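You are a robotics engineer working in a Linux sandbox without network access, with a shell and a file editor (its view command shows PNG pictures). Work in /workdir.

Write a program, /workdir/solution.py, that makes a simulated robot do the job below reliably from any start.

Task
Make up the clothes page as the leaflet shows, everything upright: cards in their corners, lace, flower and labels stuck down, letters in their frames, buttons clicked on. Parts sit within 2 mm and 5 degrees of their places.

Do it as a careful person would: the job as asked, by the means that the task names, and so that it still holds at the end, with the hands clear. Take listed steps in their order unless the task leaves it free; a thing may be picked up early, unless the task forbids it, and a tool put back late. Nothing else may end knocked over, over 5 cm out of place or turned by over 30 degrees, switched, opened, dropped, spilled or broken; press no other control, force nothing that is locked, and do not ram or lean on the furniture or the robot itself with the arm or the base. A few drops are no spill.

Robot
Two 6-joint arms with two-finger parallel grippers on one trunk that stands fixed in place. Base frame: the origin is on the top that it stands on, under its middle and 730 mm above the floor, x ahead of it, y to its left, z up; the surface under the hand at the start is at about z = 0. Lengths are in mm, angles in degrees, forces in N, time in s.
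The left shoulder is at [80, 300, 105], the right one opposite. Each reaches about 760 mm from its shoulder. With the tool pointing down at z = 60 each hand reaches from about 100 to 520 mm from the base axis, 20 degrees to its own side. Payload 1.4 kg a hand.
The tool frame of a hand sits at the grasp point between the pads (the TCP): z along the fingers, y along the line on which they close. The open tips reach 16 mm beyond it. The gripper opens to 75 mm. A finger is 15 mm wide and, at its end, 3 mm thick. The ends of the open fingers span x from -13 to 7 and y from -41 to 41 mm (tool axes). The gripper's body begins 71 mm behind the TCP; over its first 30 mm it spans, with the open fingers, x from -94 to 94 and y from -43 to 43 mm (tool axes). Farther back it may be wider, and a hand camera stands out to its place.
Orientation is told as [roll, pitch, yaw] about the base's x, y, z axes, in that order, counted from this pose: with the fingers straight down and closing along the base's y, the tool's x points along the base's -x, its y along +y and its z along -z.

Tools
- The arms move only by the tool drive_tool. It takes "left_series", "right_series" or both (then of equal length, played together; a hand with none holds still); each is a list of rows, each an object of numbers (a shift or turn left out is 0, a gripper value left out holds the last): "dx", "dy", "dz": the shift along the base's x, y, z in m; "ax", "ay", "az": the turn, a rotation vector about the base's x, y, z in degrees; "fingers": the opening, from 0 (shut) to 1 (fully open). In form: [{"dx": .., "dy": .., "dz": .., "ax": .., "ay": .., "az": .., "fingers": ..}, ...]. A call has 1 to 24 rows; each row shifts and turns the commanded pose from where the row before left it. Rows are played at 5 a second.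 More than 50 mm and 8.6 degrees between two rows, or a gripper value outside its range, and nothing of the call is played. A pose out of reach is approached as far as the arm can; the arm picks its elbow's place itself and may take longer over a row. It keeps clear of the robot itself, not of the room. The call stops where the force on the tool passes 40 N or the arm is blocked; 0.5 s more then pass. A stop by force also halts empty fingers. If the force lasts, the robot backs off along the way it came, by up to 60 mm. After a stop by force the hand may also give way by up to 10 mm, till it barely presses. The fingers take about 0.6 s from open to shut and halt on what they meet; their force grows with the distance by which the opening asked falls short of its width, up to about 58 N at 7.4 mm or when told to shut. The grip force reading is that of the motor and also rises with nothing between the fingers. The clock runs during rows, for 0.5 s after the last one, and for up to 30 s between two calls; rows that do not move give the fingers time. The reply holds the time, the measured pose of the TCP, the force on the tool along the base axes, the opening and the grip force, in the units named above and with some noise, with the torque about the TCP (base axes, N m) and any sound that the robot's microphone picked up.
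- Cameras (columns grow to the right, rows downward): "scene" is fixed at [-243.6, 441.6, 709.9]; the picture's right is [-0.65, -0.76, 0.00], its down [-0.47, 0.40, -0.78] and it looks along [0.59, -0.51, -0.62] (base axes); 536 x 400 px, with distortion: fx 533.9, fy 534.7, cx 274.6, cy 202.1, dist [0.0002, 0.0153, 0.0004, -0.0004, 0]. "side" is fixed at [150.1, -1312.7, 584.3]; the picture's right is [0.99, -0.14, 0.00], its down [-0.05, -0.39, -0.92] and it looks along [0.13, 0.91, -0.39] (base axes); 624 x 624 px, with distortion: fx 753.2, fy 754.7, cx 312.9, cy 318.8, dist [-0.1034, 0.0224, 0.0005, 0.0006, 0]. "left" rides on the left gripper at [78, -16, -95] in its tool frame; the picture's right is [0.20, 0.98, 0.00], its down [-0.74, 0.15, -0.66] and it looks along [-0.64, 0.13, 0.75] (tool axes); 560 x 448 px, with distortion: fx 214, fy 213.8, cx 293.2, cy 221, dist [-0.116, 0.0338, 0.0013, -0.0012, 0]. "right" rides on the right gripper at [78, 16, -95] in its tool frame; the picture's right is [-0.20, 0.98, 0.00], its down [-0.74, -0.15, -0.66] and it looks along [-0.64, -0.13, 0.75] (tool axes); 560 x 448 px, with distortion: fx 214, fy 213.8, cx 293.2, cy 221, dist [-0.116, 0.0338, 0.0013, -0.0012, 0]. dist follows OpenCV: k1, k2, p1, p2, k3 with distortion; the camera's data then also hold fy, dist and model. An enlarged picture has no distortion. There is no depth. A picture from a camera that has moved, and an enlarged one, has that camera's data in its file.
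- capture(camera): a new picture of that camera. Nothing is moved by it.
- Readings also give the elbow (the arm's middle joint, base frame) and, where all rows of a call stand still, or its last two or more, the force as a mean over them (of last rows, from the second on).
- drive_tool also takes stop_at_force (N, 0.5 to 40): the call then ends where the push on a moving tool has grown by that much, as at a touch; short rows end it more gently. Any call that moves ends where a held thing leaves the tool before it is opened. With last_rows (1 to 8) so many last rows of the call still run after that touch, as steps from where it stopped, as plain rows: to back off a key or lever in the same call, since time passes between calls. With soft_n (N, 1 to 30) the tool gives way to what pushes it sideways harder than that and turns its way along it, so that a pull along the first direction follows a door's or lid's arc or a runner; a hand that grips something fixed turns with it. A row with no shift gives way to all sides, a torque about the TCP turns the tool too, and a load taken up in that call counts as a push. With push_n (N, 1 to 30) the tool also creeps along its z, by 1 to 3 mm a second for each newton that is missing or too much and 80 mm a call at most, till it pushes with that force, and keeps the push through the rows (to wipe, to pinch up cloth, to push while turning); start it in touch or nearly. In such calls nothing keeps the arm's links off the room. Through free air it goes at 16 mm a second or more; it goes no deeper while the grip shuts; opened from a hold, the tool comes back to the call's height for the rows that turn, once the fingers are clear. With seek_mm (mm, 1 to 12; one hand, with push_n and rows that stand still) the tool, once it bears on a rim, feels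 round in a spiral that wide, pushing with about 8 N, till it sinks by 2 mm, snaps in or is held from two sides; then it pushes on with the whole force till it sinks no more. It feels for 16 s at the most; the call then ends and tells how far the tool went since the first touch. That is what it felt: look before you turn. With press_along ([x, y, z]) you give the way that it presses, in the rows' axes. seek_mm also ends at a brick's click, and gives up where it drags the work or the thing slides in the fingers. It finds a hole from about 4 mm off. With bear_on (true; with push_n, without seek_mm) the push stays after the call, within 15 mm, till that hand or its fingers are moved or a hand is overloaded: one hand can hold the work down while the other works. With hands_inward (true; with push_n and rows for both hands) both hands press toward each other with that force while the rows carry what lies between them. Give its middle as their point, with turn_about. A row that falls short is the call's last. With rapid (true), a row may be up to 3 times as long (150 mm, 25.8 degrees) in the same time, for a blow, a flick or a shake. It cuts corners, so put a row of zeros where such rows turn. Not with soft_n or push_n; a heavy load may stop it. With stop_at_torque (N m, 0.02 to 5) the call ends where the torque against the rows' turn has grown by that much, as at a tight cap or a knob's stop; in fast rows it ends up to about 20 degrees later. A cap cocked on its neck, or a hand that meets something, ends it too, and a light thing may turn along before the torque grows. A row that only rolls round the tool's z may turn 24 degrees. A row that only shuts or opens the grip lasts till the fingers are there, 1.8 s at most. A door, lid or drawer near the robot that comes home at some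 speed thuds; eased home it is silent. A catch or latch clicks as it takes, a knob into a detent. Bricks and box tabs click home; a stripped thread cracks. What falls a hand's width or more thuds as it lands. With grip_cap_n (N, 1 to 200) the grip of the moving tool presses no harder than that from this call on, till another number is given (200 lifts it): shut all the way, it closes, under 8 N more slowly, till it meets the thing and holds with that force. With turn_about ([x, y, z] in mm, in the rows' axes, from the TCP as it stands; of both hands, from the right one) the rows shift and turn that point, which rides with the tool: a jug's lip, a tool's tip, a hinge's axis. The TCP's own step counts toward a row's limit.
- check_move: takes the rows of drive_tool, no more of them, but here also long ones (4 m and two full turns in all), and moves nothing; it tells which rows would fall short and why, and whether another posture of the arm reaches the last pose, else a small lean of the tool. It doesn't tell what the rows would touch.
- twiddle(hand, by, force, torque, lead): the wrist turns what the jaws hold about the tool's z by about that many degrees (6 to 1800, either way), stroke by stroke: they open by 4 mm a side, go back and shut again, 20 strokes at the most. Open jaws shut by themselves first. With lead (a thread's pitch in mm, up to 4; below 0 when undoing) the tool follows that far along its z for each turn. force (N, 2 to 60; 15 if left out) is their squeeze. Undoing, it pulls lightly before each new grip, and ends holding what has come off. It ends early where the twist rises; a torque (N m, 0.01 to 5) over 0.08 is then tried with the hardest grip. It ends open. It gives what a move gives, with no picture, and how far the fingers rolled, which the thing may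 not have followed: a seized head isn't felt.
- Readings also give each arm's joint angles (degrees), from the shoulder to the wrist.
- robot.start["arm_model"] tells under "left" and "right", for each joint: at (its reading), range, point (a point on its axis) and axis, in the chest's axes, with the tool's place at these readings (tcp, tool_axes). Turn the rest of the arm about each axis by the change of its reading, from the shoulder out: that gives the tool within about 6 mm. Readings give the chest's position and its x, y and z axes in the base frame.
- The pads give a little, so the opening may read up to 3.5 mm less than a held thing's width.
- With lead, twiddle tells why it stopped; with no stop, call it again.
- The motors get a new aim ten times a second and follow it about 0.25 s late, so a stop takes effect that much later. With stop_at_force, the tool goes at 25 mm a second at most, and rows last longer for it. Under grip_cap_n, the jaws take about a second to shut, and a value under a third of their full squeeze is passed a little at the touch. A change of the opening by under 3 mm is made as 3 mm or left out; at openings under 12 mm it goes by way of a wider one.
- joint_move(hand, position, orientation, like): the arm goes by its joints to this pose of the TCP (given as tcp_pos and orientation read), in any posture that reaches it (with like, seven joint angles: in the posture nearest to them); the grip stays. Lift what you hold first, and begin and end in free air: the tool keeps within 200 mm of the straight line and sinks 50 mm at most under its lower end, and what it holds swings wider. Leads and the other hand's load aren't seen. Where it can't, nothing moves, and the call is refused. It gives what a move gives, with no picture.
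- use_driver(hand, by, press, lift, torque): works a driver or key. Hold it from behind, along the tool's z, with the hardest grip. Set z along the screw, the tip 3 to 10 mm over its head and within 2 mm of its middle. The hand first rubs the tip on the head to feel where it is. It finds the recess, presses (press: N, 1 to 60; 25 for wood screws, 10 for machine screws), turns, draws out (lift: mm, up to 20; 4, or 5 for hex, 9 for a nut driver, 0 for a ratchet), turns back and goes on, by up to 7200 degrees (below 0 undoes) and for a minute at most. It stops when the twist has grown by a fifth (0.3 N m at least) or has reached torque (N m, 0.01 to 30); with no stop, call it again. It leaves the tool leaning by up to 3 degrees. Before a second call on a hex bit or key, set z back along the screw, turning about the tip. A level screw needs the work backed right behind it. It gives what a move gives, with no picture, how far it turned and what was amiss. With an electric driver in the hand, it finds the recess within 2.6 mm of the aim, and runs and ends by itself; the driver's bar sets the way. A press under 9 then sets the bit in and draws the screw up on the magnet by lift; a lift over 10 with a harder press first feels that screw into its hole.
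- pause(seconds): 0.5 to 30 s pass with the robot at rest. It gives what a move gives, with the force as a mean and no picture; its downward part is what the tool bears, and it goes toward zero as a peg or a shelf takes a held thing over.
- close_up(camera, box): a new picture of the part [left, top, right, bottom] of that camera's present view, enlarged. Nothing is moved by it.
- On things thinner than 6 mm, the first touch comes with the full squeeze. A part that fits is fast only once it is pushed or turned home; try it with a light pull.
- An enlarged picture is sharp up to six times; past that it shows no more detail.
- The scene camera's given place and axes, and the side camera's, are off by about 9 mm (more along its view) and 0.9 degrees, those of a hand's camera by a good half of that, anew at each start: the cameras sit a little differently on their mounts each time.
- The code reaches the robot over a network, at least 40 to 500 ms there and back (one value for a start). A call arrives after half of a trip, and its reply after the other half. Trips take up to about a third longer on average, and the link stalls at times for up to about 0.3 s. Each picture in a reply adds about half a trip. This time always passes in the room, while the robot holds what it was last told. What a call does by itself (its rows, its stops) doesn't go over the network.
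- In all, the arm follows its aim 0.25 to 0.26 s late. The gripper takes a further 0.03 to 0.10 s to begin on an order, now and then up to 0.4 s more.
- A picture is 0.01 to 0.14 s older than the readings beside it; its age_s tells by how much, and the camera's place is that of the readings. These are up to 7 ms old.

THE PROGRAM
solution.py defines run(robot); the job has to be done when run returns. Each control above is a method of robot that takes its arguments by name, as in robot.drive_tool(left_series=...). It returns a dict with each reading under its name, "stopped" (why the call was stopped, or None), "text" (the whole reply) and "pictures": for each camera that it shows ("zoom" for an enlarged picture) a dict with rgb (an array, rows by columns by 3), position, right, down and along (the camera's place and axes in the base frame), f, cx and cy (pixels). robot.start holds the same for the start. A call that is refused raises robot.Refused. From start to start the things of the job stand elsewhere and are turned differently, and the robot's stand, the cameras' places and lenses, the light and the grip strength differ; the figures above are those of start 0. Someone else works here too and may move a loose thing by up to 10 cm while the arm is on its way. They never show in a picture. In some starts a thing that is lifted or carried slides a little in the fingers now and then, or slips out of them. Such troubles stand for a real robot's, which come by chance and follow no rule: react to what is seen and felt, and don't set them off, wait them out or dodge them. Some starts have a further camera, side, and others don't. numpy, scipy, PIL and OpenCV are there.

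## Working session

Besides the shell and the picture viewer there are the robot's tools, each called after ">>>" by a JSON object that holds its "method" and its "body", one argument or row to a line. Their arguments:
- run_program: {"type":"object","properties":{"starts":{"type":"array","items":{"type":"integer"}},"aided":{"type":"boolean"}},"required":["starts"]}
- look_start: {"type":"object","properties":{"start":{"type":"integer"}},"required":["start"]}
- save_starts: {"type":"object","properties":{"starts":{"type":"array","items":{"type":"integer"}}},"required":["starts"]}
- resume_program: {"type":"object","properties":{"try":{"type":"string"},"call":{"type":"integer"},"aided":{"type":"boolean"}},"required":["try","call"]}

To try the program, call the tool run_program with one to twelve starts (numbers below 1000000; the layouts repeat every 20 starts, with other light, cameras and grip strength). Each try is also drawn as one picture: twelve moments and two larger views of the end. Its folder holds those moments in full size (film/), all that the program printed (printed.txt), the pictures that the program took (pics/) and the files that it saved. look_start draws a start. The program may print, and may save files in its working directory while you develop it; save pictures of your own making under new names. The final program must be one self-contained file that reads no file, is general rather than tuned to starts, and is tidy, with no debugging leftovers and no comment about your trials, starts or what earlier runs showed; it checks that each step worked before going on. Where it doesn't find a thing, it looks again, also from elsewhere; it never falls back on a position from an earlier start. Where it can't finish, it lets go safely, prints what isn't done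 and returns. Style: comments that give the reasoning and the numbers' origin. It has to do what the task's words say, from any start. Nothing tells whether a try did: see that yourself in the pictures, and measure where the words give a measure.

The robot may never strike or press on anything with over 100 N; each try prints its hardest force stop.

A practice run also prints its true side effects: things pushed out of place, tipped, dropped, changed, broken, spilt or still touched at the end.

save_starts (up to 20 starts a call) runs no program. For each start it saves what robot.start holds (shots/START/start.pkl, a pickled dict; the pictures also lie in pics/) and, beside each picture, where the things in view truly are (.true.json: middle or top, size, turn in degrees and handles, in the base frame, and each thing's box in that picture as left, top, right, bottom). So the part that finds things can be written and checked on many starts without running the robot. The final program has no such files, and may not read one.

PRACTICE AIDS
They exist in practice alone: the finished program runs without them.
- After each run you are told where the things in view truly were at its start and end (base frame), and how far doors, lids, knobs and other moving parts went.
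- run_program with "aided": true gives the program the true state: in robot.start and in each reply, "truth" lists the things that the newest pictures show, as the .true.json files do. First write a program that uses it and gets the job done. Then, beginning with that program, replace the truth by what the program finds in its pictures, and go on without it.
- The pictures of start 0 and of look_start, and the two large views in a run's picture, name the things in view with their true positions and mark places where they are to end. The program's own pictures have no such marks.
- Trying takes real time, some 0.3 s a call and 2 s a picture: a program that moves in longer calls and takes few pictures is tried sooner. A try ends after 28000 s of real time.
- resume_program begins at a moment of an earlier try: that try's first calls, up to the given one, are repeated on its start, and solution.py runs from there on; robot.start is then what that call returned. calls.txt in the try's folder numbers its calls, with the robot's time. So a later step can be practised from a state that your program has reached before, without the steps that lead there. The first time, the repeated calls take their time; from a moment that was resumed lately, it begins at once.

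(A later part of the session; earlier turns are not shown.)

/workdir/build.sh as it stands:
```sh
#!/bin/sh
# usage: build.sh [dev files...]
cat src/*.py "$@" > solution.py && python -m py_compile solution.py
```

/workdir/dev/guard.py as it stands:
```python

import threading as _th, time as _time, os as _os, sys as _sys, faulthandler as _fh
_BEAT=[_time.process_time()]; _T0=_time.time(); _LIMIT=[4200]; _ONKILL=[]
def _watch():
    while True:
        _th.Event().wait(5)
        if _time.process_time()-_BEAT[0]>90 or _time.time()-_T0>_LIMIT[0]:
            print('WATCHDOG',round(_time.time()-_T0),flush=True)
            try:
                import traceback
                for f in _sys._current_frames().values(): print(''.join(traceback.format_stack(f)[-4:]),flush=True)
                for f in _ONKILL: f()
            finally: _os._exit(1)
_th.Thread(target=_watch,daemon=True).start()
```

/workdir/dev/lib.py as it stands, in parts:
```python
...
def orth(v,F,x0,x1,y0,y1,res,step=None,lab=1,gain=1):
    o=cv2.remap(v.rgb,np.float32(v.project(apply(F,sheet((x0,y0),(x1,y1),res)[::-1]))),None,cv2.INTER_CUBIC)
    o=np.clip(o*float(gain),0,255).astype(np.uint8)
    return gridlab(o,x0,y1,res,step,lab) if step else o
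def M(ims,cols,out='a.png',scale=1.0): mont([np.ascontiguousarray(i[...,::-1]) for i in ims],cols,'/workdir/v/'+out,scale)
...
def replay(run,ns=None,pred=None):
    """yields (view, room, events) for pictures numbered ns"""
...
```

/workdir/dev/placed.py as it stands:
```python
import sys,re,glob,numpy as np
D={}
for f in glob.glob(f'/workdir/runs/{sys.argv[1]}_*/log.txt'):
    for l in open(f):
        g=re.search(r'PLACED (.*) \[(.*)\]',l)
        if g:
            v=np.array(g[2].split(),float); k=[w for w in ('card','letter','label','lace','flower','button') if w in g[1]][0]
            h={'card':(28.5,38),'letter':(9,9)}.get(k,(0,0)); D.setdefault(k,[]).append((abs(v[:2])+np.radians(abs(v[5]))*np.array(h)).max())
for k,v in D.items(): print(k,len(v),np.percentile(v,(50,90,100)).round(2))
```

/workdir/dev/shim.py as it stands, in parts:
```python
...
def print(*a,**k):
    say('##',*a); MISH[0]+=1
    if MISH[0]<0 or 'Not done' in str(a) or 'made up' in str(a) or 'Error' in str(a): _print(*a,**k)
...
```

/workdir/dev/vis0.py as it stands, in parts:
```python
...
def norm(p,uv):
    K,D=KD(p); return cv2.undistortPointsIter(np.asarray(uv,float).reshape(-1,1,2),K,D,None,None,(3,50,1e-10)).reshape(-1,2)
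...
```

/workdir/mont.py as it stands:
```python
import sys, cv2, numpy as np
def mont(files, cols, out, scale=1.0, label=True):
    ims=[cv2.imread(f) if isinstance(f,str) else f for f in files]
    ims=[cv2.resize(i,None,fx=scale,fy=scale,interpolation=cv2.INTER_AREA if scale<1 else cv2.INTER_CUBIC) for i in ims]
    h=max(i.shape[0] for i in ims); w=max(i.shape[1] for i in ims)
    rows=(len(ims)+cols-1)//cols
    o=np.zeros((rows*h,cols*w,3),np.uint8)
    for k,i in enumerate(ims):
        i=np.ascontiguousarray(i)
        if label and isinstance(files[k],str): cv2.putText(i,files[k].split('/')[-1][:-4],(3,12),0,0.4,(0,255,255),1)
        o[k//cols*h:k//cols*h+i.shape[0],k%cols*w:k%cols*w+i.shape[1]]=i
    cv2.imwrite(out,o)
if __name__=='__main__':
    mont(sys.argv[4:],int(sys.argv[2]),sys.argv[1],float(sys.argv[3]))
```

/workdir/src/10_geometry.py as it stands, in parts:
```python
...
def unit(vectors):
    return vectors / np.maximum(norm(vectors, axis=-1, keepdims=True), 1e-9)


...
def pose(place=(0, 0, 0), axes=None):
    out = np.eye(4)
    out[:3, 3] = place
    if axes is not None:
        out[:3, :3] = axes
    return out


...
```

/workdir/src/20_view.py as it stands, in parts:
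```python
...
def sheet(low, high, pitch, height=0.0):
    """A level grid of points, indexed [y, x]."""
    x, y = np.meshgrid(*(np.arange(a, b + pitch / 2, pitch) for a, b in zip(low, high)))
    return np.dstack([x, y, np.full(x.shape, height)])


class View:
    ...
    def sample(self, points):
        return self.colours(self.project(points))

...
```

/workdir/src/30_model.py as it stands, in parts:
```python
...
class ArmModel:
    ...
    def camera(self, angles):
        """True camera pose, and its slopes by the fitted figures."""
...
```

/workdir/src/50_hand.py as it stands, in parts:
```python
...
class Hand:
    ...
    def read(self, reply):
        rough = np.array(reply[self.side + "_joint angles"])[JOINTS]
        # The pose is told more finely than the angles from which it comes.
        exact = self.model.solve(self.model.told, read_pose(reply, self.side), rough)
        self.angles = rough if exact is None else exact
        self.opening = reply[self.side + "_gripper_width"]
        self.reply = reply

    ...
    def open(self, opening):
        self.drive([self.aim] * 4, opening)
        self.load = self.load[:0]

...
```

```bash
cd /workdir && sed -n '/def locate/,/staticmethod/p' src/70_job.py; cat dev/shim.py | head -90; python dev/placed.py 022 2>&1 | tail -30
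```

```text
    def locate(self, part):
        """Finds out where a part lies now, looking from more and more places if need be."""
        last = part.place[:3, 3] if part.pose is None else part.pose[:3, 3]
        if part.pose is not None:
            self.inspect(part)
        spots = sorted([last] + SURVEY, key=lambda spot: norm(spot - last))
        for afresh, spot in itertools.product((False, True), spots):
            if part.pose is not None:
                return
            with attempt(part.name):
                self.scan(self.go_look(spot, 190, (0,) if afresh else (-60, 60)), spot, afresh)
                if part.pose is not None:
                    self.inspect(part)

    @staticmethod

import pickle, time, traceback
np.set_printoptions(precision=1, suppress=True, linewidth=200)
LOGF=open('log.pk','wb'); TXT=open('log.txt','w'); TAG=[('ready',)]; N=[0]; JOB=[]; _print=print
def say(*a): _print(f'{N[0]:4d}',*a,file=TXT,flush=True)
MISH=[0]; MAXCALLS=[1600]
def print(*a,**k):
    say('##',*a); MISH[0]+=1
    if MISH[0]<0 or 'Not done' in str(a) or 'made up' in str(a) or 'Error' in str(a): _print(*a,**k)
def dump(**e): pickle.dump(dict(e,n=N[0],tag=TAG[0]),LOGF); LOGF.flush()
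class _Robot:
    def __init__(s,r): s.r=r; s.start=r.start; s.Refused=r.Refused; s.last=None
    def __getattr__(s,k):
        def call(**a):
            if N[0]>MAXCALLS[0]: raise RuntimeError('too many calls')
            s.last=r=getattr(s.r,k)(**a); N[0]+=1; _BEAT[0]=time.process_time()
            if k in('drive_tool','joint_move'):
                x=[l for l in r['text'].split('\n') if l and not l.startswith(('left','right','chest','t:','stops so far'))]
                if x or r['stopped']: say('   text',x,r['stopped'])
            return r
        return call
def safe(f,*a):
    try: f and f(*a)
    except Exception: say('shim Error',traceback.format_exc()[-200:])
def wrap(cls,name,after=None,before=None):
    f=getattr(cls,name) if cls else globals()[name]
    def g(*a,**k):
        safe(before,*a); r=f(*a,**k); safe(after,r,*a)
        return r
    if cls: setattr(cls,name,g)
    else: globals()[name]=g
def P6(F): return None if F is None else np.r_[F[:3,3],turn_of(F)]
def _looked(v,s,*a,**k):
    d=dict(v.__dict__); d.pop('clear'); d.pop('relief'); d['rgb']=cv2.imencode('.jpg',v.rgb,[1,96,cv2.IMWRITE_JPEG_SAMPLING_FACTOR,cv2.IMWRITE_JPEG_SAMPLING_FACTOR_444])[1]
    s.view=v; dump(kind='pic',side=s.side,aim=s.aim.copy(),q=s.angles.copy(),view=d,w=s.opening,errors=s.model.errors.copy(),tips=s.model.fingertips.copy(),drift=s.drift,truth=s.robot.last.get('truth'),poses=[p.pose for p in s.room.parts])
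wrap(Hand,'look',_looked)
wrap(Hand,'read',lambda r,s,rep: dump(kind='move',side=s.side,q=s.angles.copy(),reply={k:v for k,v in dict(rep).items() if k not in('pictures','text','arm_model')}))
wrap(Hand,'drive',lambda r,s,*a,**k: dump(kind='aim',side=s.side,q=s.angles.copy(),aim=s.aim.copy()))
wrap(Hand,'calibrate',lambda r,s: say('cal',s.side,len(s.model.sightings),s.foot()))
wrap(Hand,'shut',lambda r,s,f: say('   shut',s.opening,s.reply[s.side+'_gripper_force']))
wrap(Hand,'lower',lambda r,s,d: say(f'   lower {d:.1f} F',s.reply.get(s.side+'_mean force'),'at',s.frame()[:3,3]))
wrap(Hand,'press',lambda r,s,q,f: say(f'   press {f} F',s.reply.get(s.side+'_mean force'),'at',s.frame()[:3,3]))
wrap(Job,'identify',lambda r,j,h,p,pt,reach: say('  id',p.name,pt,reach,'->',P6(p.pose),p.top_known,f'd{r.dots} b{r.bars}'))
wrap(None,'recognise',lambda r,v,room,p,*a: dump(kind='rec',part=p.name,args=a,out=r,marks=p.marks if p.is_flat else None))
def _tracked(r,v,p,F,*a):
    dump(kind='track',part=p.name,args=(F,*a),out=r[0],share=r[1],marks=p.marks if p.is_flat else None,top=p.top_known)
    if r[1]<.75 or norm(gap(F,r[0]))>1.5: say('    track',p.name,gap(F,r[0]),f'{r[1]:.2f} d{v.dots} b{v.bars}')
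wrap(None,'track',_tracked)
wrap(Handling,'watch',lambda r,h,*a: say('   watch',gap(h.move.target,h.hand.frame()@r),'dots',h.hand.view.dots))
def _move(h):
    m=h.move; tl=lambda F:int(round(np.degrees(np.arcsin(-(F@m.grasp)[2,0])))); TAG[0]=(h.part.name,)
    say(' MOVE',h.part.name,m.hand.side,'tilt',tl(m.source),tl(m.target),'idx',*m.index,'skew',turn_of(m.skew)[::2],'slack',m.slack,m.release,'final' if m.final else m.target[:3,3])
wrap(Handling,'carry_out',None,_move)
wrap(Hand,'drag',None,lambda h,s,d: say(' ## DRAG',TAG[0],h.side,s[:3,3],s[:3,2],d))
def _placed(r,j,p): say('PLACED' if p.done else 'FAILED',p.name,None if p.pose is None else gap(p.place,p.pose),'t',j.hands[0].reply['t'])
wrap(Job,'place',_placed,lambda j,p:TAG.__setitem__(0,(p.name,)))
wrap(Job,'look_over',lambda r,j:say('OVER',[p.name for p in j.parts if not p.done]))
def _ready(r,j): say('missing',[p.name for p in j.parts if p.pose is None]); dump(kind='room',fixed=np.float16(j.room.fixed),clutter=np.float16(j.room.clutter))
wrap(Job,'get_ready',_ready,lambda j:JOB.append(j))
_run=run
def run(robot):
    pickle.dump({k:v for k,v in dict(robot.start).items()},open('start.pkl','wb')); r=_Robot(robot)
    try:
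        _run(r); j=JOB[0]; TAG[0]=('end',)
        h=j.go_look(np.zeros(3),230,(0,),0.15); v=h.look(h.box(np.zeros(3),125))
        cv2.imwrite('end.png',v.at(v.rgb,v.project(sheet((-110,-110),(110,110),.4,6)[::-1]))[...,::-1]); j.use(None)
    except Exception: say(traceback.format_exc()); _print(traceback.format_exc()[-150:])
    _print('calls',N[0],'cpu',round(time.process_time()),'wall',round(time.time()-_T0),'MB',__import__('resource').getrusage(0).ru_maxrss//1024)
card 31 [0.57 0.75 0.75]
lace 7 [0.8  0.94 1.  ]
flower 7 [0.9  1.18 1.3 ]
label 24 [0.75 1.2  1.3 ]
letter 62 [0.45 0.62 0.72]
button 32 [0.45 0.59 0.6 ]
```

```bash
cd /workdir && ./build.sh dev/guard.py dev/shim.py && df -h . | tail -1 && du -sh runs
```

```text
/dev/vda        252G  8.0G   74G  10% /
6.3G	runs
```

>>> {"method": "run_program", "body": {
  "starts": [51,53,54,57,43,45,47,50],
  "aided": true
}}

```text
start 51: the program ran to its end; ended at 1869 s after 1047 calls; force stops 0; side effects: none; picture: runs/023_start51/film.png
truly, at the start (base frame, mm): outfit card middle [453.0, 135.0, 28.0], turned -90.0 degrees; floral card middle [353.0, 260.0, 28.0], turned -90.0 degrees; style card middle [353.0, 135.0, 28.0], turned -90.0 degrees; brands card middle [453.0, 260.0, 28.0], turned -90.0 degrees; lace trim middle [258.0, 240.0, 27.0], turned -90.0 degrees; peach flower middle [258.0, 125.0, 33.0], turned -90.0 degrees; clothing label middle [338.0, -330.0, 28.0], turned -90.0 degrees; clothing label middle [338.0, -415.0, 28.0], turned -90.0 degrees; clothing label middle [338.0, -245.0, 28.0], turned -90.0 degrees; letter tile middle [422.0, -352.0, 24.0], turned 103.0 degrees; letter tile middle [507.0, -423.0, 24.0], turned -46.0 degrees; letter tile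 middle [510.0, -361.0, 24.0], turned 82.0 degrees; letter tile middle [476.0, 27.0, 24.0], turned 14.0 degrees; letter tile middle [438.0, -445.0, 24.0], turned 31.0 degrees; letter tile middle [478.0, -195.0, 24.0], turned -9.0 degrees; letter tile middle [397.0, -455.0, 24.0], turned 51.0 degrees
truly, at the end (base frame, mm): outfit card middle [363.0, -13.0, 25.0], turned -90.0 degrees; floral card middle [364.0, -100.0, 25.0], turned -90.0 degrees; style card middle [283.0, -13.0, 25.0], turned -90.0 degrees; brands card middle [283.0, -99.0, 25.0], turned -90.0 degrees; lace trim middle [364.0, -99.0, 29.0], turned -90.0 degrees; peach flower middle [258.0, 125.0, 33.0], turned -90.0 degrees; clothing label middle [300.0, -91.0, 30.0], turned -90.0 degrees; clothing label middle [282.0, -91.0, 30.0], turned -90.0 degrees; clothing label middle [266.0, -91.0, 30.0], turned -90.0 degrees; letter tile middle [418.0, 5.0, 28.0], turned -90.0 degrees; letter tile middle [417.0, -20.0, 28.0], turned -90.0 degrees; letter tile middle [417.0, -45.0, 28.0], turned -89.0 degrees; letter tile middle [418.0, -70.0, 28.0], turned -90.0 degrees; letter tile middle [417.0, -95.0, 28.0], turned -90.0 degrees; letter tile middle [418.0, -120.0, 28.0], turned -90.0 degrees; letter tile middle [418.0, -145.0, 28.0], turned -90.0 degrees
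Not done: lace, flower
calls 1047 cpu 123 wall 1784 MB 298

start 53: the program ran to its end; ended at 2004 s after 907 calls; force stops 0; side effects: none; picture: runs/023_start53/film.png
truly, at the start (base frame, mm): outfit card middle [453.0, 185.0, 28.0], turned -90.0 degrees; floral card middle [353.0, 310.0, 28.0], turned -90.0 degrees; style card middle [353.0, 185.0, 28.0], turned -90.0 degrees; brands card middle [453.0, 310.0, 28.0], turned -90.0 degrees; lace trim middle [258.0, 290.0, 27.0], turned -90.0 degrees; peach flower middle [258.0, 175.0, 33.0], turned -90.0 degrees; clothing label middle [338.0, -280.0, 28.0], turned -90.0 degrees; clothing label middle [338.0, -365.0, 28.0], turned -90.0 degrees; clothing label middle [338.0, -195.0, 28.0], turned -90.0 degrees; letter tile middle [445.0, -353.0, 24.0], turned 30.0 degrees; letter tile middle [441.0, -291.0, 24.0], turned -32.0 degrees; letter tile middle [465.0, -405.0, 24.0], turned 10.0 degrees; letter tile middle [491.0, -64.0, 24.0], turned -80.0 degrees; letter tile middle [382.0, -390.0, 24.0], turned -127.0 degrees; letter tile middle [438.0, -147.0, 24.0], turned -103.0 degrees; letter tile middle [431.0, -406.0, 24.0], turned -76.0 degrees
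truly, at the end (base frame, mm): outfit card middle [363.0, 37.0, 25.0], turned -90.0 degrees; floral card middle [384.0, 269.0, 25.0], turned -91.0 degrees; style card middle [283.0, 37.0, 25.0], turned -90.0 degrees; brands card middle [283.0, -49.0, 25.0], turned -90.0 degrees; lace trim middle [258.0, 290.0, 27.0], turned -90.0 degrees; peach flower middle [258.0, 175.0, 33.0], turned -90.0 degrees; clothing label middle [300.0, -42.0, 30.0], turned -90.0 degrees; clothing label middle [282.0, -41.0, 30.0], turned -90.0 degrees; clothing label middle [265.0, -41.0, 30.0], turned -90.0 degrees; letter tile middle [417.0, 55.0, 28.0], turned -90.0 degrees; letter tile middle [417.0, 30.0, 28.0], turned -90.0 degrees; letter tile middle [418.0, 4.0, 28.0], turned -90.0 degrees; letter tile middle [417.0, -21.0, 28.0], turned -90.0 degrees; letter tile middle [418.0, -46.0, 28.0], turned -90.0 degrees; letter tile middle [417.0, -71.0, 28.0], turned -90.0 degrees; letter tile middle [417.0, -96.0, 28.0], turned -90.0 degrees
Not done: floral card, lace, flower
calls 907 cpu 108 wall 1874 MB 285

start 54: the program ran to its end; ended at 1415 s after 791 calls; force stops 0; side effects: none; picture: runs/023_start54/film.png
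truly, at the start (base frame, mm): outfit card middle [453.0, 135.0, 28.0], turned -90.0 degrees; floral card middle [353.0, 260.0, 28.0], turned -90.0 degrees; style card middle [353.0, 135.0, 28.0], turned -90.0 degrees; brands card middle [453.0, 260.0, 28.0], turned -90.0 degrees; lace trim middle [258.0, 240.0, 27.0], turned -90.0 degrees; peach flower middle [258.0, 125.0, 33.0], turned -90.0 degrees; clothing label middle [338.0, -330.0, 28.0], turned -90.0 degrees; clothing label middle [338.0, -415.0, 28.0], turned -90.0 degrees; clothing label middle [338.0, -245.0, 28.0], turned -90.0 degrees; letter tile middle [371.0, -307.0, 24.0], turned -23.0 degrees; letter tile middle [387.0, -451.0, 24.0], turned -12.0 degrees; letter tile middle [502.0, -407.0, 24.0], turned -90.0 degrees; letter tile middle [472.0, -27.0, 24.0], turned 134.0 degrees; letter tile middle [317.0, -470.0, 10.0], turned -90.0 degrees; letter tile middle [476.0, -121.0, 24.0], turned 170.0 degrees; letter tile middle [456.0, -481.0, 9.0], turned -35.0 degrees
truly, at the end (base frame, mm): outfit card middle [364.0, -12.0, 25.0], turned -90.0 degrees; floral card middle [364.0, -98.0, 25.0], turned -90.0 degrees; style card middle [283.0, -12.0, 25.0], turned -90.0 degrees; brands card middle [283.0, -98.0, 25.0], turned -90.0 degrees; lace trim middle [364.0, -98.0, 29.0], turned -90.0 degrees; peach flower middle [364.0, -79.0, 39.0], turned -90.0 degrees; clothing label middle [299.0, -90.0, 30.0], turned -90.0 degrees; clothing label middle [282.0, -90.0, 30.0], turned -90.0 degrees; clothing label middle [266.0, -91.0, 30.0], turned -90.0 degrees; letter tile middle [418.0, 5.0, 28.0], turned -90.0 degrees; letter tile middle [417.0, -20.0, 28.0], turned -90.0 degrees; letter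 tile middle [417.0, -45.0, 28.0], turned -90.0 degrees; letter tile middle [417.0, -69.0, 28.0], turned -90.0 degrees; letter tile middle [418.0, -94.0, 28.0], turned -90.0 degrees; letter tile middle [417.0, -119.0, 28.0], turned -90.0 degrees; letter tile middle [418.0, -145.0, 28.0], turned -90.0 degrees
The page is made up.
calls 791 cpu 83 wall 1521 MB 283

start 57: the program ran to its end; ended at 1284 s after 743 calls; force stops 0; side effects: none; picture: runs/023_start57/film.png
truly, at the start (base frame, mm): outfit card middle [453.0, 135.0, 28.0], turned -90.0 degrees; floral card middle [353.0, 260.0, 28.0], turned -90.0 degrees; style card middle [353.0, 135.0, 28.0], turned -90.0 degrees; brands card middle [453.0, 260.0, 28.0], turned -90.0 degrees; lace trim middle [258.0, 240.0, 27.0], turned -90.0 degrees; peach flower middle [258.0, 125.0, 33.0], turned -90.0 degrees; clothing label middle [338.0, -330.0, 28.0], turned -90.0 degrees; clothing label middle [338.0, -415.0, 28.0], turned -90.0 degrees; clothing label middle [338.0, -245.0, 28.0], turned -90.0 degrees; letter tile middle [419.0, -392.0, 24.0], turned 173.0 degrees; letter tile middle [305.0, -454.0, 24.0], turned 35.0 degrees; letter tile middle [459.0, -334.0, 24.0], turned 176.0 degrees; letter tile middle [491.0, -162.0, 24.0], turned -58.0 degrees; letter tile middle [372.0, -350.0, 24.0], turned -139.0 degrees; letter tile middle [444.0, -281.0, 24.0], turned 162.0 degrees; letter tile middle [504.0, -445.0, 24.0], turned 155.0 degrees
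truly, at the end (base frame, mm): outfit card middle [363.0, -12.0, 25.0], turned -90.0 degrees; floral card middle [364.0, -99.0, 25.0], turned -90.0 degrees; style card middle [283.0, -12.0, 25.0], turned -90.0 degrees; brands card middle [283.0, -98.0, 25.0], turned -90.0 degrees; lace trim middle [364.0, -99.0, 29.0], turned -90.0 degrees; peach flower middle [364.0, -79.0, 39.0], turned -90.0 degrees; clothing label middle [299.0, -92.0, 30.0], turned -90.0 degrees; clothing label middle [283.0, -90.0, 30.0], turned -90.0 degrees; clothing label middle [266.0, -90.0, 30.0], turned -90.0 degrees; letter tile middle [418.0, 6.0, 28.0], turned -90.0 degrees; letter tile middle [417.0, -20.0, 28.0], turned -90.0 degrees; letter tile middle [417.0, -45.0, 28.0], turned -90.0 degrees; letter tile middle [417.0, -70.0, 28.0], turned -90.0 degrees; letter tile middle [418.0, -95.0, 28.0], turned -90.0 degrees; letter tile middle [417.0, -120.0, 28.0], turned -90.0 degrees; letter tile middle [417.0, -145.0, 28.0], turned -90.0 degrees
The page is made up.
calls 743 cpu 64 wall 1415 MB 285

start 43: the program ran to its end; ended at 1661 s after 846 calls; force stops 0; side effects: none; picture: runs/023_start43/film.png
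truly, at the start (base frame, mm): outfit card middle [453.0, 235.0, 28.0], turned -90.0 degrees; floral card middle [353.0, 360.0, 28.0], turned -90.0 degrees; style card middle [353.0, 235.0, 28.0], turned -90.0 degrees; brands card middle [453.0, 360.0, 28.0], turned -90.0 degrees; lace trim middle [258.0, 340.0, 27.0], turned -90.0 degrees; peach flower middle [258.0, 225.0, 33.0], turned -90.0 degrees; clothing label middle [338.0, -230.0, 28.0], turned -90.0 degrees; clothing label middle [338.0, -315.0, 28.0], turned -90.0 degrees; clothing label middle [338.0, -145.0, 28.0], turned -90.0 degrees; letter tile middle [522.0, -332.0, 9.0], turned -88.0 degrees; letter tile middle [506.0, -261.0, 24.0], turned 63.0 degrees; letter tile middle [328.0, -374.0, 9.0], turned -5.0 degrees; letter tile middle [392.0, -108.0, 24.0], turned -145.0 degrees; letter tile middle [396.0, -225.0, 24.0], turned -41.0 degrees; letter tile middle [465.0, -37.0, 24.0], turned 92.0 degrees; letter tile middle [436.0, -357.0, 24.0], turned 106.0 degrees
truly, at the end (base frame, mm): outfit card middle [363.0, 87.0, 25.0], turned -90.0 degrees; floral card middle [363.0, 1.0, 25.0], turned -90.0 degrees; style card middle [283.0, 87.0, 25.0], turned 90.0 degrees; brands card middle [283.0, 1.0, 25.0], turned -90.0 degrees; lace trim middle [363.0, 2.0, 29.0], turned -90.0 degrees; peach flower middle [364.0, 19.0, 39.0], turned -90.0 degrees; clothing label middle [300.0, 9.0, 30.0], turned -90.0 degrees; clothing label middle [283.0, 9.0, 30.0], turned -90.0 degrees; clothing label middle [266.0, 9.0, 30.0], turned -90.0 degrees; letter tile middle [417.0, 105.0, 28.0], turned -90.0 degrees; letter tile middle [417.0, 80.0, 28.0], turned -90.0 degrees; letter tile middle [417.0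, 55.0, 28.0], turned -90.0 degrees; letter tile middle [418.0, 30.0, 28.0], turned -90.0 degrees; letter tile middle [417.0, 4.0, 28.0], turned -90.0 degrees; letter tile middle [418.0, -20.0, 28.0], turned -90.0 degrees; letter tile middle [417.0, -46.0, 28.0], turned -90.0 degrees
The page is made up.
calls 846 cpu 92 wall 1672 MB 288

start 45: the program ran to its end; ended at 1525 s after 751 calls; force stops 0; side effects: none; picture: runs/023_start45/film.png
truly, at the start (base frame, mm): outfit card middle [453.0, 185.0, 28.0], turned -90.0 degrees; floral card middle [353.0, 310.0, 28.0], turned -90.0 degrees; style card middle [353.0, 185.0, 28.0], turned -90.0 degrees; brands card middle [453.0, 310.0, 28.0], turned -90.0 degrees; lace trim middle [258.0, 290.0, 27.0], turned -90.0 degrees; peach flower middle [258.0, 175.0, 33.0], turned -90.0 degrees; clothing label middle [338.0, -280.0, 28.0], turned -90.0 degrees; clothing label middle [338.0, -365.0, 28.0], turned -90.0 degrees; clothing label middle [338.0, -195.0, 28.0], turned -90.0 degrees; letter tile middle [505.0, -250.0, 24.0], turned 127.0 degrees; letter tile middle [488.0, -343.0, 24.0], turned -94.0 degrees; letter tile middle [411.0, -388.0, 24.0], turned 109.0 degrees; letter tile middle [369.0, -198.0, 24.0], turned -146.0 degrees; letter tile middle [437.0, -266.0, 24.0], turned -100.0 degrees; letter tile middle [408.0, -197.0, 24.0], turned -106.0 degrees; letter tile middle [451.0, -403.0, 24.0], turned -150.0 degrees
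truly, at the end (base frame, mm): outfit card middle [363.0, 38.0, 25.0], turned -90.0 degrees; floral card middle [364.0, -48.0, 25.0], turned -90.0 degrees; style card middle [283.0, 38.0, 25.0], turned -90.0 degrees; brands card middle [283.0, -48.0, 25.0], turned -90.0 degrees; lace trim middle [365.0, -49.0, 29.0], turned -90.0 degrees; peach flower middle [364.0, -31.0, 39.0], turned -90.0 degrees; clothing label middle [300.0, -41.0, 30.0], turned -90.0 degrees; clothing label middle [282.0, -40.0, 30.0], turned -91.0 degrees; clothing label middle [266.0, -40.0, 30.0], turned -91.0 degrees; letter tile middle [417.0, 56.0, 28.0], turned -90.0 degrees; letter tile middle [417.0, 31.0, 28.0], turned -90.0 degrees; letter tile middle [417.0, 5.0, 28.0], turned -90.0 degrees; letter tile middle [417.0, -20.0, 28.0], turned -90.0 degrees; letter tile middle [417.0, -45.0, 28.0], turned -90.0 degrees; letter tile middle [417.0, -70.0, 28.0], turned -90.0 degrees; letter tile middle [417.0, -94.0, 28.0], turned -90.0 degrees
The page is made up.
calls 751 cpu 75 wall 1581 MB 284

start 47: the program ran to its end; ended at 1571 s after 910 calls; force stops 0; side effects: none; picture: runs/023_start47/film.png
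truly, at the start (base frame, mm): outfit card middle [453.0, 135.0, 28.0], turned -90.0 degrees; floral card middle [353.0, 260.0, 28.0], turned -90.0 degrees; style card middle [353.0, 135.0, 28.0], turned -90.0 degrees; brands card middle [453.0, 260.0, 28.0], turned -90.0 degrees; lace trim middle [258.0, 240.0, 27.0], turned -90.0 degrees; peach flower middle [258.0, 125.0, 33.0], turned -90.0 degrees; clothing label middle [338.0, -330.0, 28.0], turned -90.0 degrees; clothing label middle [338.0, -415.0, 28.0], turned -90.0 degrees; clothing label middle [338.0, -245.0, 28.0], turned -90.0 degrees; letter tile middle [478.0, -438.0, 24.0], turned 111.0 degrees; letter tile middle [433.0, -477.0, 6.0], turned -65.0 degrees; letter tile middle [472.0, -360.0, 24.0], turned -33.0 degrees; letter tile middle [494.0, -124.0, 24.0], turned 22.0 degrees; letter tile middle [524.0, -394.0, 9.0], turned -47.0 degrees; letter tile middle [463.0, -50.0, 24.0], turned -77.0 degrees; letter tile middle [496.0, -313.0, 24.0], turned 76.0 degrees
truly, at the end (base frame, mm): outfit card middle [363.0, -13.0, 25.0], turned -90.0 degrees; floral card middle [364.0, -99.0, 25.0], turned -90.0 degrees; style card middle [283.0, -13.0, 25.0], turned -90.0 degrees; brands card middle [283.0, -99.0, 25.0], turned -90.0 degrees; lace trim middle [363.0, -99.0, 29.0], turned -90.0 degrees; peach flower middle [363.0, -80.0, 39.0], turned -90.0 degrees; clothing label middle [300.0, -91.0, 30.0], turned -90.0 degrees; clothing label middle [283.0, -91.0, 30.0], turned -90.0 degrees; clothing label middle [266.0, -91.0, 30.0], turned -90.0 degrees; letter tile middle [417.0, 5.0, 28.0], turned -90.0 degrees; letter tile middle [417.0, -21.0, 28.0], turned -90.0 degrees; letter tile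 middle [417.0, -46.0, 28.0], turned -90.0 degrees; letter tile middle [417.0, -70.0, 28.0], turned -90.0 degrees; letter tile middle [417.0, -95.0, 28.0], turned -90.0 degrees; letter tile middle [417.0, -121.0, 28.0], turned -90.0 degrees; letter tile middle [417.0, -146.0, 28.0], turned -90.0 degrees
The page is made up.
calls 910 cpu 95 wall 1669 MB 291

start 50: the program ran to its end; ended at 1999 s after 885 calls; force stops 0; side effects: none; picture: runs/023_start50/film.png
truly, at the start (base frame, mm): outfit card middle [453.0, 135.0, 28.0], turned -90.0 degrees; floral card middle [353.0, 260.0, 28.0], turned -90.0 degrees; style card middle [353.0, 135.0, 28.0], turned -90.0 degrees; brands card middle [453.0, 260.0, 28.0], turned -90.0 degrees; lace trim middle [258.0, 240.0, 27.0], turned -90.0 degrees; peach flower middle [258.0, 125.0, 33.0], turned -90.0 degrees; clothing label middle [338.0, -330.0, 28.0], turned -90.0 degrees; clothing label middle [338.0, -415.0, 28.0], turned -90.0 degrees; clothing label middle [338.0, -245.0, 28.0], turned -90.0 degrees; letter tile middle [375.0, -298.0, 24.0], turned 51.0 degrees; letter tile middle [525.0, -445.0, 9.0], turned 91.0 degrees; letter tile middle [540.0, -362.0, 6.0], turned -69.0 degrees; letter tile middle [493.0, -120.0, 24.0], turned -16.0 degrees; letter tile middle [458.0, -366.0, 24.0], turned -61.0 degrees; letter tile middle [481.0, -184.0, 24.0], turned 158.0 degrees; letter tile middle [494.0, -307.0, 24.0], turned 55.0 degrees
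truly, at the end (base frame, mm): outfit card middle [363.0, -12.0, 25.0], turned -90.0 degrees; floral card middle [364.0, -99.0, 25.0], turned -90.0 degrees; style card middle [283.0, -12.0, 25.0], turned -90.0 degrees; brands card middle [283.0, -98.0, 25.0], turned -90.0 degrees; lace trim middle [364.0, -98.0, 29.0], turned -90.0 degrees; peach flower middle [364.0, -79.0, 39.0], turned -90.0 degrees; clothing label middle [301.0, -90.0, 30.0], turned -90.0 degrees; clothing label middle [283.0, -90.0, 30.0], turned -90.0 degrees; clothing label middle [266.0, -91.0, 30.0], turned -90.0 degrees; letter tile middle [418.0, 6.0, 28.0], turned -90.0 degrees; letter tile middle [417.0, -20.0, 28.0], turned -90.0 degrees; letter tile middle [417.0, -45.0, 28.0], turned -90.0 degrees; letter tile middle [418.0, -70.0, 28.0], turned -90.0 degrees; letter tile middle [418.0, -94.0, 28.0], turned -90.0 degrees; letter tile middle [417.0, -120.0, 28.0], turned -90.0 degrees; letter tile middle [418.0, -145.0, 28.0], turned -90.0 degrees
The page is made up.
calls 885 cpu 89 wall 1855 MB 280
```

```bash
cd /workdir; ./sm 023 12
```

```text
== 023_start43 moves 25
785 DRAG ('button 4',) right [ 334.4 -178. -9.2] [-0.1 -0.4 -0.9] [69.3 40. 0. ]
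837 OVER ['letter O']
843 The page is made up.
== 023_start45 moves 21
744 OVER ['letter T']
748 The page is made up.
== 023_start47 moves 29
320 grey label: (right hand): the held thing left the tool
514 letter L: it does not go in
637 letter H: (right hand): the held thing left the tool
907 The page is made up.
== 023_start50 moves 26
832 DRAG ('button 4',) right [ 259.6 -151.2 -12. ] [ 0. 0. -1.] [110. 0. 0.]
878 OVER ['letter T']
882 The page is made up.
== 023_start51 moves 21
357 x2 FAILED lace None
904 OVER ['lace', 'flower', 'letter L', 'letter O']
970 x2 FAILED lace None
1044 Not done: lace, flower
== 023_start53 moves 28
154 floral card: (left hand): the held thing left the tool
157 FAILED floral card [-317.8 20.4 1.3 -10.4 0.2 0.1]
212 FAILED floral card [-318. 20.6 1.3 -10.7 -0.3 -0. ]
506 x2 letter T: it does not go in
753 DRAG ('button 3',) right [ 131.3 -139.4 -6. ] [ 0. 0. -1.] [-12.5 -21.7 0. ]
809 button 3: it is not where it was seen
893 OVER ['floral card', 'lace', 'flower', 'letter L']
897 FAILED floral card [-318.1 20.8 1. -10.2 -0.2 -0.6]
900 FAILED floral card [-318.1 20.8 1. -10.2 -0.1 -0.6]
904 Not done: floral card, lace, flower
== 023_start54 moves 25
537 letter H: (right hand): the held thing left the tool
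780 OVER ['letter L', 'letter O']
788 The page is made up.
== 023_start57 moves 20
740 The page is made up.
```

```bash
cd /workdir && grep -n "style" runs/023_start43/log.txt | sed 's/  */ /g' | cut -c1-170 | head -20; echo; grep -n "lace" runs/023_start51/log.txt | sed 's/  */ /g' | cut -c1-170 | head -24
```

```text
8: 58 id style card [-209. 20. 0.] 14 -> [-206.9 18.1 -1.4 -0.2 -0.2 -0.1] True d0 b0
61: 177 id style card [-206.9 18.1 -1.4] 8 -> [-204.7 15.9 5.5 -0. -0.5 -180. ] True d0 b0
62: 177 MOVE style card left tilt 0 0 idx 1 3 7 0 skew [0. 0.] slack 6.0 6.0 final
72: 206 id style card [-57.9 -54.1 2.2] 8 -> [-57.5 -54.5 2.4 -0.3 0.2 -0. ] True d41 b0
73: 206 PLACED style card [-0.5 -0.5 0. 0. 0. -0. ] t 157.2

10: 58 id lace [-314. -79. 0.] 14 -> [-309.5 -79.2 5. -0. -0.1 -0. ] True d0 b0
85: 244 id lace [-309.5 -79.2 5. ] 8 -> [-309.6 -79. 5. -0. 0. -0. ] True d0 b20
86: 244 MOVE lace left tilt 20 20 idx 1 3 11 0 skew [0. 0.] slack 6.0 6.0 final
97: 278 track lace [-0.5 0.5 -0. -0. -0. -0.4] 0.47 d29 b0
98: 278 id lace [31.1 27.7 8.3] 8 -> None True d29 b0
99: 280 id lace [31.1 27.7 8.3] 50 -> None True d64 b0
116: 357 FAILED lace None t 588.1
134: 435 FAILED lace None t 721.2
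364: 904 OVER ['lace', 'flower', 'letter L', 'letter O']
371: 970 FAILED lace None t 1710.9
378:1037 FAILED lace None t 1838.7
383:1044 ## Not done: lace, flower
```

```bash
cd /workdir && ./lg 023_start51 244 282; ./lg 023_start53 140 158; ./show 023_start43 58 177 023_start51 244 278 280 023_start53 157 c=3 w=440
```

```text
 244 id lace [-309.5 -79.2 5] 8 -> [-309.6 -79 5 0 0 0] True d0 b20
 244 MOVE lace left tilt 20 20 idx 1 3 11 0 skew [0 0] slack 6.0 6.0 final
 252 shut 19.2 10.4
 256 watch [-5.4 2.3 36.7 0 -0.5 0.1] dots 65
 258 watch [-0.1 -1.3 11 0.2 -0.4 -0.2] dots 38
 263 watch [0.1 0.1 4.5 0.4 -0.3 0] dots 39
 264 lower 8.5 F [-1.3, 1.3, 0.72] at [31.6 25 6.7]
 265 press 9 F [-1.14, 1.04, 9.13] at [31.2 24.4 4.4]
 266 press -2 F [-1.23, 1.36, -0.32] at [33.3 26.7 9.2]
 271 lower 11.1 F [-0.35, 0.19, 0.37] at [34.6 25.8 10.5]
 272 press 9 F [0.11, -0.54, 10.33] at [33.9 25.9 8]
 273 press -2 F [-0.51, 0.61, 1.58] at [34.9 26.2 10.8]
 278 track lace [-0.5 0.5 0 0 0 -0.4] 0.47 d29 b0
 278 id lace [31.1 27.7 8.3] 8 -> None True d29 b0
 280 id lace [31.1 27.7 8.3] 50 -> None True d64 b0
 141 id outfit card [-57.4 25.9 2.3] 8 -> [-57.5 25.7 2.4 -0.6 -0.3 -0.1] True d58 b0
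 141 PLACED outfit card [-0.5 -0.3 0 0 0 -0.1] t 189.2
 144 id floral card [-329.8 15.8 5.5] 8 -> [-329.8 15.7 5.5 -0.2 0 0.1] True d0 b16
 144 MOVE floral card left tilt 10 10 idx 1 3 9 0 skew [0 0] slack 6.0 6.0 final
 149 shut 56.3 11.9
 152 text ['stopped in row 7 (left hand): the held thing left the tool; the commanded pose is now the measured one'] stopped in row 7 (left hand): the held thing left the tool; the commanded
 154 ## floral card: stopped in row 7 (left hand): the held thing left the tool; the commanded pose is now the measured one
 157 id floral card [-294.5 39.3 0] 14 -> [-288.8 46.4 3.8 -10.4 0.2 0.1] True d0 b0
 157 FAILED floral card [-317.8 20.4 1.3 -10.4 0.2 0.1] t 189.2
```

View /workdir/v/a.png

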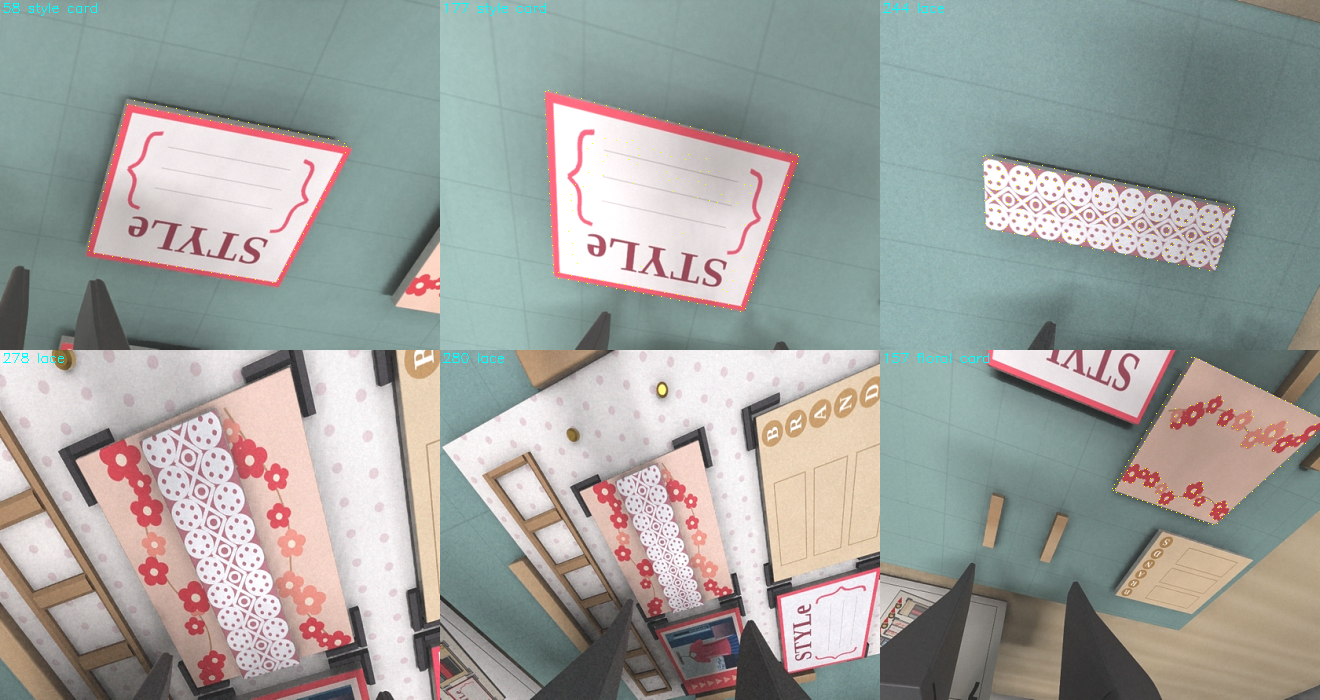

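```bash
cd /workdir && cat src/60_plan.py; cat dev/setup.py
```

```text
# ---------------------------------------------------------------------------------------------
# Which hand takes a part how, and whether it has to be set down and taken anew on the way
# ---------------------------------------------------------------------------------------------

TIP_CLEARANCE = 1.2        # over a flat part's underside, which keeps the fingers off the glue
TILT_STEP = 5
SLACKS = {6: 0, 3.5: 1.5, 2: 6}    # room between an open finger and the part, and what it costs
MOVE_COST = 10             # all costs are in tenths of the bother of one more move

STRAIGHT = np.eye(4)

# A part's pose, how the hand is turned askew from its grasp there, and what that costs.
Choice = collections.namedtuple("Choice", "frame skew cost", defaults=(STRAIGHT, 0))
Move = collections.namedtuple("Move", "hand index grasp width source skew slack target release final")


@functools.lru_cache
def grasps(kind):
    """Hand poses in a part's frame, indexed [way of closing, tilt, offset]; their widths and costs."""
    size, ways = SHAPES[kind].size, [rot(0, 0, yaw) for yaw in (0, 90, 180, 270)]
    if kind in ("tile", "button"):
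        ways += [rot(0, 90, 0), rot(0, -90, 0)]
        # Fingers that reach past the middle hold best; shallow grips get into tight places.
        offsets = [((x, 0, depth), abs(x) + cost) for x in (0, -3 if kind == "tile" else -1.5, 3)
                   for depth, cost in ((2.5, 0), (0.5, 0.4), (-1.5, 2), (-3.5, 6))]
        upright = np.array([[pointing((0, 0, 0), 0, tilt) @ pose(offset) for offset, _ in offsets]
                            for tilt in range(0, 360, TILT_STEP)])
        costs = [cost for _, cost in offsets]
    else:
        pad = np.array([(x, 0, -h) for h in np.arange(0, 12, 0.5) for x in np.arange(FINGER_BACK - h, FINGER_FRONT, 0.4)])
        lowest = -size[2] / 2 + (6 if kind == "flower" else TIP_CLEARANCE)
        upright, shifts = [], (0, -2, 2, -4.5, 4.5)
        for tilt in range(-35, 36, TILT_STEP):
            hand = pointing((0, 0, 0), 0, tilt)
            hand = raised(hand, lowest - apply(hand, pad)[:, 2].min())
            placed = apply(hand, pad)
            middle = placed[placed[:, 2] < size[2] / 2, 1].mean()
            upright.append([moved(hand, (0, shift - middle, 0)) for shift in shifts])
        costs = np.abs(shifts) / 2
    hands = np.array([pose(axes=way) @ upright for way in ways])
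    widths = np.round(abs(hands[..., :3, 1]) @ size)
    return hands, widths, np.where(widths < FULL_OPENING - 12, costs, np.inf)


class Planner:
    def __init__(self, room, hands, part):
        self.hands, self.part = hands, part
        self.heights = room.heights(without=part)
        self.tight, self.wide = grown(self.heights, 2), grown(self.heights, 10)
        self.grasps, self.widths, self.costs = grasps(part.kind)

    def ease(self, frame, skew=STRAIGHT, final=False):
        """What it costs each hand to use each grasp on the part at this pose, and the slack for it."""
        costs, slacks = np.full((len(self.hands), *self.widths.shape), np.inf), np.zeros(self.widths.shape)
        for width in np.unique(self.widths[np.isfinite(self.costs)]):
            usable = (self.widths == width) & (self.grasps[..., :3, 2] @ frame[2, :3] < -np.cos(42 * DEGREE))
            if not usable.any():
                continue
            poses = frame @ self.grasps[usable] @ skew
            body = headroom(self.wide, poses, BODY)
            shut = headroom(self.tight, poses, jaws(width))
            rooms = np.minimum(shut, [headroom(self.tight, poses, jaws(width + 2 * slack)) for slack in SLACKS])
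            cramped = np.where(rooms > 0.7, np.maximum(2.5 - rooms, 0) + np.c_[list(SLACKS.values())], np.inf)
            slacks[usable] = np.array(list(SLACKS))[cramped.argmin(axis=0)]
            tilt = np.degrees(np.arcsin(-poses[:, 2, 0]))
            # With the camera's side low, it looks into the hand's own shadow.
            cost = cramped.min(axis=0) + abs(tilt) / 12 + final * np.maximum(tilt - 15, 0) / 4
            cost += np.where(body > 4, np.maximum(12 - body, 0) / 3, np.inf)
            for k, hand in enumerate(self.hands):
                spare = np.minimum(hand.model.spare(poses), hand.model.spare(pose(UP * HOVER) @ poses))
                costs[k][usable] = cost + np.where(spare > 3, np.maximum(9 - spare, 0) / 3, np.inf)
        return costs, slacks

    def best_of(self, choices, final=False):
        """ease() over several choices that would all do, and which one is best for each grasp."""
        if self.part.kind == "button":      # it is the same however it is turned about its axis
            choices = [choice._replace(frame=choice.frame @ pose(axes=rot(0, 0, spin)))
                       for choice in choices for spin in range(0, 90, 10)]
        costs, slacks = zip(*(self.ease(choice.frame, choice.skew, final) for choice in choices))
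        costs = np.array([cost + choice.cost for cost, choice in zip(costs, choices)])
        best = costs.argmin(axis=0)
        return costs.min(axis=0), lambda index: (choices[best[index]], slacks[best[index]][index[1:]])

    def takings(self, skews):
        """best_of() for taking the part where it lies, straight or askew by one of these turns."""
        costs, source = self.best_of([Choice(self.part.pose, pose(axes=rot(*skew)), norm(skew) / 2)
                                      for skew in [(0, 0, 0), *skews]])
        for index in self.part.failed_grasps:
            costs[index[:2]] += 4
        return costs + self.costs + MOVE_COST, source

    def rests(self):
        """Poses in which a tile or button may be set down: each way up, at a clear spot before
        each arm and at one between the arms."""
        feet = np.array([hand.foot() for hand in self.hands])
        level = grown(self.heights, 28) + grown(-self.heights, 28) == 0
        crowded = grown(self.heights, 115) - self.heights
        wishes = [foot + (-130 * hand.outward, 230) for foot, hand in zip(feet, self.hands)] + [feet.mean(axis=0) + (0, 75)]
        for wish in wishes:
            spots = sheet(wish - 120, wish + 120, 6).reshape(-1, 3)
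            spots[:, 2] = under(self.heights, spots)
            usable = under(level, spots) & np.isin(spots[:, 2], (TABLE, MAT)) & (spots[:, 1] > feet[0, 1] + 50)
            costs = np.where(usable, norm(spots[:, :2] - wish, axis=1) + 2 * under(crowded, spots), np.inf)
            spot = spots[costs.argmin()]
            x, y = min(spot[:2] - feet, key=norm)
            for axes in Rotation.create_group("O").as_matrix()[:24 * usable.any()]:
                frame = pose(spot, rot(0, 0, np.arctan2(y, x) / DEGREE) @ axes)
                yield raised(frame, spot[2] - foot_of(self.part, frame))

    def set_downs(self, rest):
        """ease() at a rest, and the same for getting there: the hand tilts too little to turn a
        part over, so it may let go of it on an edge, well short of where it would topple."""
        costs, slacks = self.ease(rest)
        most = (35 if abs(rest[2, 2]) > 0.5 else 20) // TILT_STEP
        tips = np.arange(-most, most + 1)
        tipped = np.array([np.roll(costs, -tip, axis=2) + (tip / 2) ** 2 + abs(tip) / 2 for tip in tips])
        choice = tips[tipped.argmin(axis=0)].astype(np.int8)

        def target(index):
            _, way, tilt, offset = index
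            like = way, (tilt + choice[index]) % costs.shape[2], offset
            frame = rest @ self.grasps[like] @ inverse(self.grasps[index[1:]])
            return Choice(raised(frame, foot_of(self.part, rest) - foot_of(self.part, frame))), slacks[like]
        return costs, tipped.min(axis=0) + norm(rest[:3, 3] - self.part.pose[:3, 3]) / 200, target

    def next_move(self, aside=False):
        """The first move of the cheapest way to the part's place, or just to a clear spot."""
        part = self.part
        # A part that is taken a little askew squares itself up between the fingers.
        skews = [(0, 0, yaw) for yaw in (-12, 12) if part.kind == "tile"]
        taking, source = self.takings(skews)
        placing, target = self.best_of([Choice(part.place)], final=True)
        options = [] if aside else [(taking + placing, source, target, True)]

        if part.tumbles and (aside or options[0][0].min() > 2.4 * MOVE_COST):
            rests = [self.set_downs(rest) for rest in self.rests()]
            remaining = np.zeros(len(rests))
            onward = placing
            for _ in range(0 if aside else 4):
                remaining = [(retaking + self.costs + onward).min() + MOVE_COST for retaking, _, _ in rests]
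                onward = np.min([placing] + [laying + rest for (_, laying, _), rest in zip(rests, remaining)], axis=0)
            # Close to an arm's base the hand has to lean; such a grip will do for moving it elsewhere.
            taking, source = self.takings(skews + [(lean, 0, 0) for lean in (-20, -13, -7, 7, 13, 20)])
            options += [(taking + laying + rest, source, target, False)
                        for (_, laying, target), rest in zip(rests, remaining)]

        costs, source, target, final = min(options, key=lambda option: option[0].min(), default=[taking + np.inf] * 4)
        if not np.isfinite(costs.min()):
            return None
        index = np.unravel_index(costs.argmin(), costs.shape)
        grasp, (start, slack), (end, release) = self.grasps[index[1:]], source(index), target(index)
        return Move(self.hands[index[0]], index, grasp, self.widths[index[1:]], start.frame, start.skew, slack,
                    end.frame, release, final)

    def next_drag(self):
        """If the part is hard to get at: (hand, hand pose, shift) for drawing it to a better spot,
        with the fingertips on its top."""
        part = self.part

        def bother(shift):
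            return (self.best_of([Choice(moved(part.pose, shift))])[0] + self.costs).min()
        best, least = None, min(bother(0 * UP), 3 * MOVE_COST) - 0.7 * MOVE_COST
        if least < 0:
            return None
        top = np.r_[part.pose[:2, 3], part.corners()[:, 2].max()]
        poses = np.array([touching(pointing(top, *turns), top)
                          for turns in itertools.product(range(0, 360, 15), range(-30, 31, 10), range(-20, 21, 10))])
        slants = np.degrees(np.arccos(-poses[:, 2, 2]))
        for reach, way in itertools.product((25, 50, 80, 110), np.c_[circle(12), np.zeros(12)]):
            steps = np.linspace(0.1, 1.2, 20)[:, None] * reach * way
            ground = under(self.heights, apply(part.pose, 0.8 * part.shape.corners) + steps[:, None]).max(axis=1)
            if (np.diff(ground) > 0).any() or abs(ground[-8:] - foot_of(part, part.pose)).max() > 5:
                continue
            cost = bother(reach * way) + reach / 100
            along = np.concatenate([pose(step) @ poses for step in (*steps[::6], UP * HOVER)])
            for hand in self.hands if cost < least else ():
                clear = ((hand.model.spare(along) > 3) & (headroom(self.wide, along, BODY) > 6)
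                         & (headroom(self.tight, along, jaws(0)) > 1))
                costs = np.where(clear.reshape(-1, len(poses)).all(axis=0), cost + slants / 20, np.inf)
                if costs.min() < least:
                    best, least = (hand, poses[costs.argmin()], reach * way), costs.min()
        return best
exec(open('/workdir/dev/lib.py').read())
np.set_printoptions(precision=0)
class HH:
    def __init__(s,m,side): s.model,s.side,s.outward=m,side,1 if side=='right' else -1
    def foot(s): return apply(s.model.stand(),s.model.points[0])[:2]
def setup(run):
    S=pickle.load(open(f'runs/{run}/start.pkl','rb')); Mo={k:ArmModel(S,k) for k in('right','left')}; P=kit(); room=Room(P)
    for e in stream(run):
        if e['kind']=='pic': m=Mo[e['side']]; m.errors,m.fingertips=e['errors'],e['tips']
        if e['kind']=='room': room.fixed,room.clutter=np.float32(e['fixed']),np.float32(e['clutter']); break
    return P,room,[HH(m,k) for k,m in Mo.items()]
```

```bash
cd /workdir && cat > /tmp/r.py <<'E'
exec(open('/workdir/dev/lib.py').read())
T={'card':(-205,15.8),'lace':(-309.6,-79.2),'flower':(-194.7,-79.2),'label':(174.8,.8)}
best={}
for v,room,ev in replay('023_start51',pred=lambda c,ev:c['n']>904):
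    for k,c in T.items():
        p=np.r_[c,3]; s=unit(v.camera[:3,3]-p)[2]; _,seen=v.sample(p+sheet((-45,-35),(45,35),5))
        q=s/norm(v.camera[:3,3]-p)*v.focal[0]
        if seen.all() and q>best.get(k,(0,))[0]: best[k]=(q,orth(v,pose(p),-45,45,-35,35,.18,10,1,1.3))
M([b[1] for b in best.values()],2); print({k:round(b[0],2) for k,b in best.items()})
E
timeout 300 python /tmp/r.py
```

```text
{'label': np.float64(0.69), 'flower': np.float64(0.83), 'card': np.float64(0.48), 'lace': np.float64(0.83)}
```

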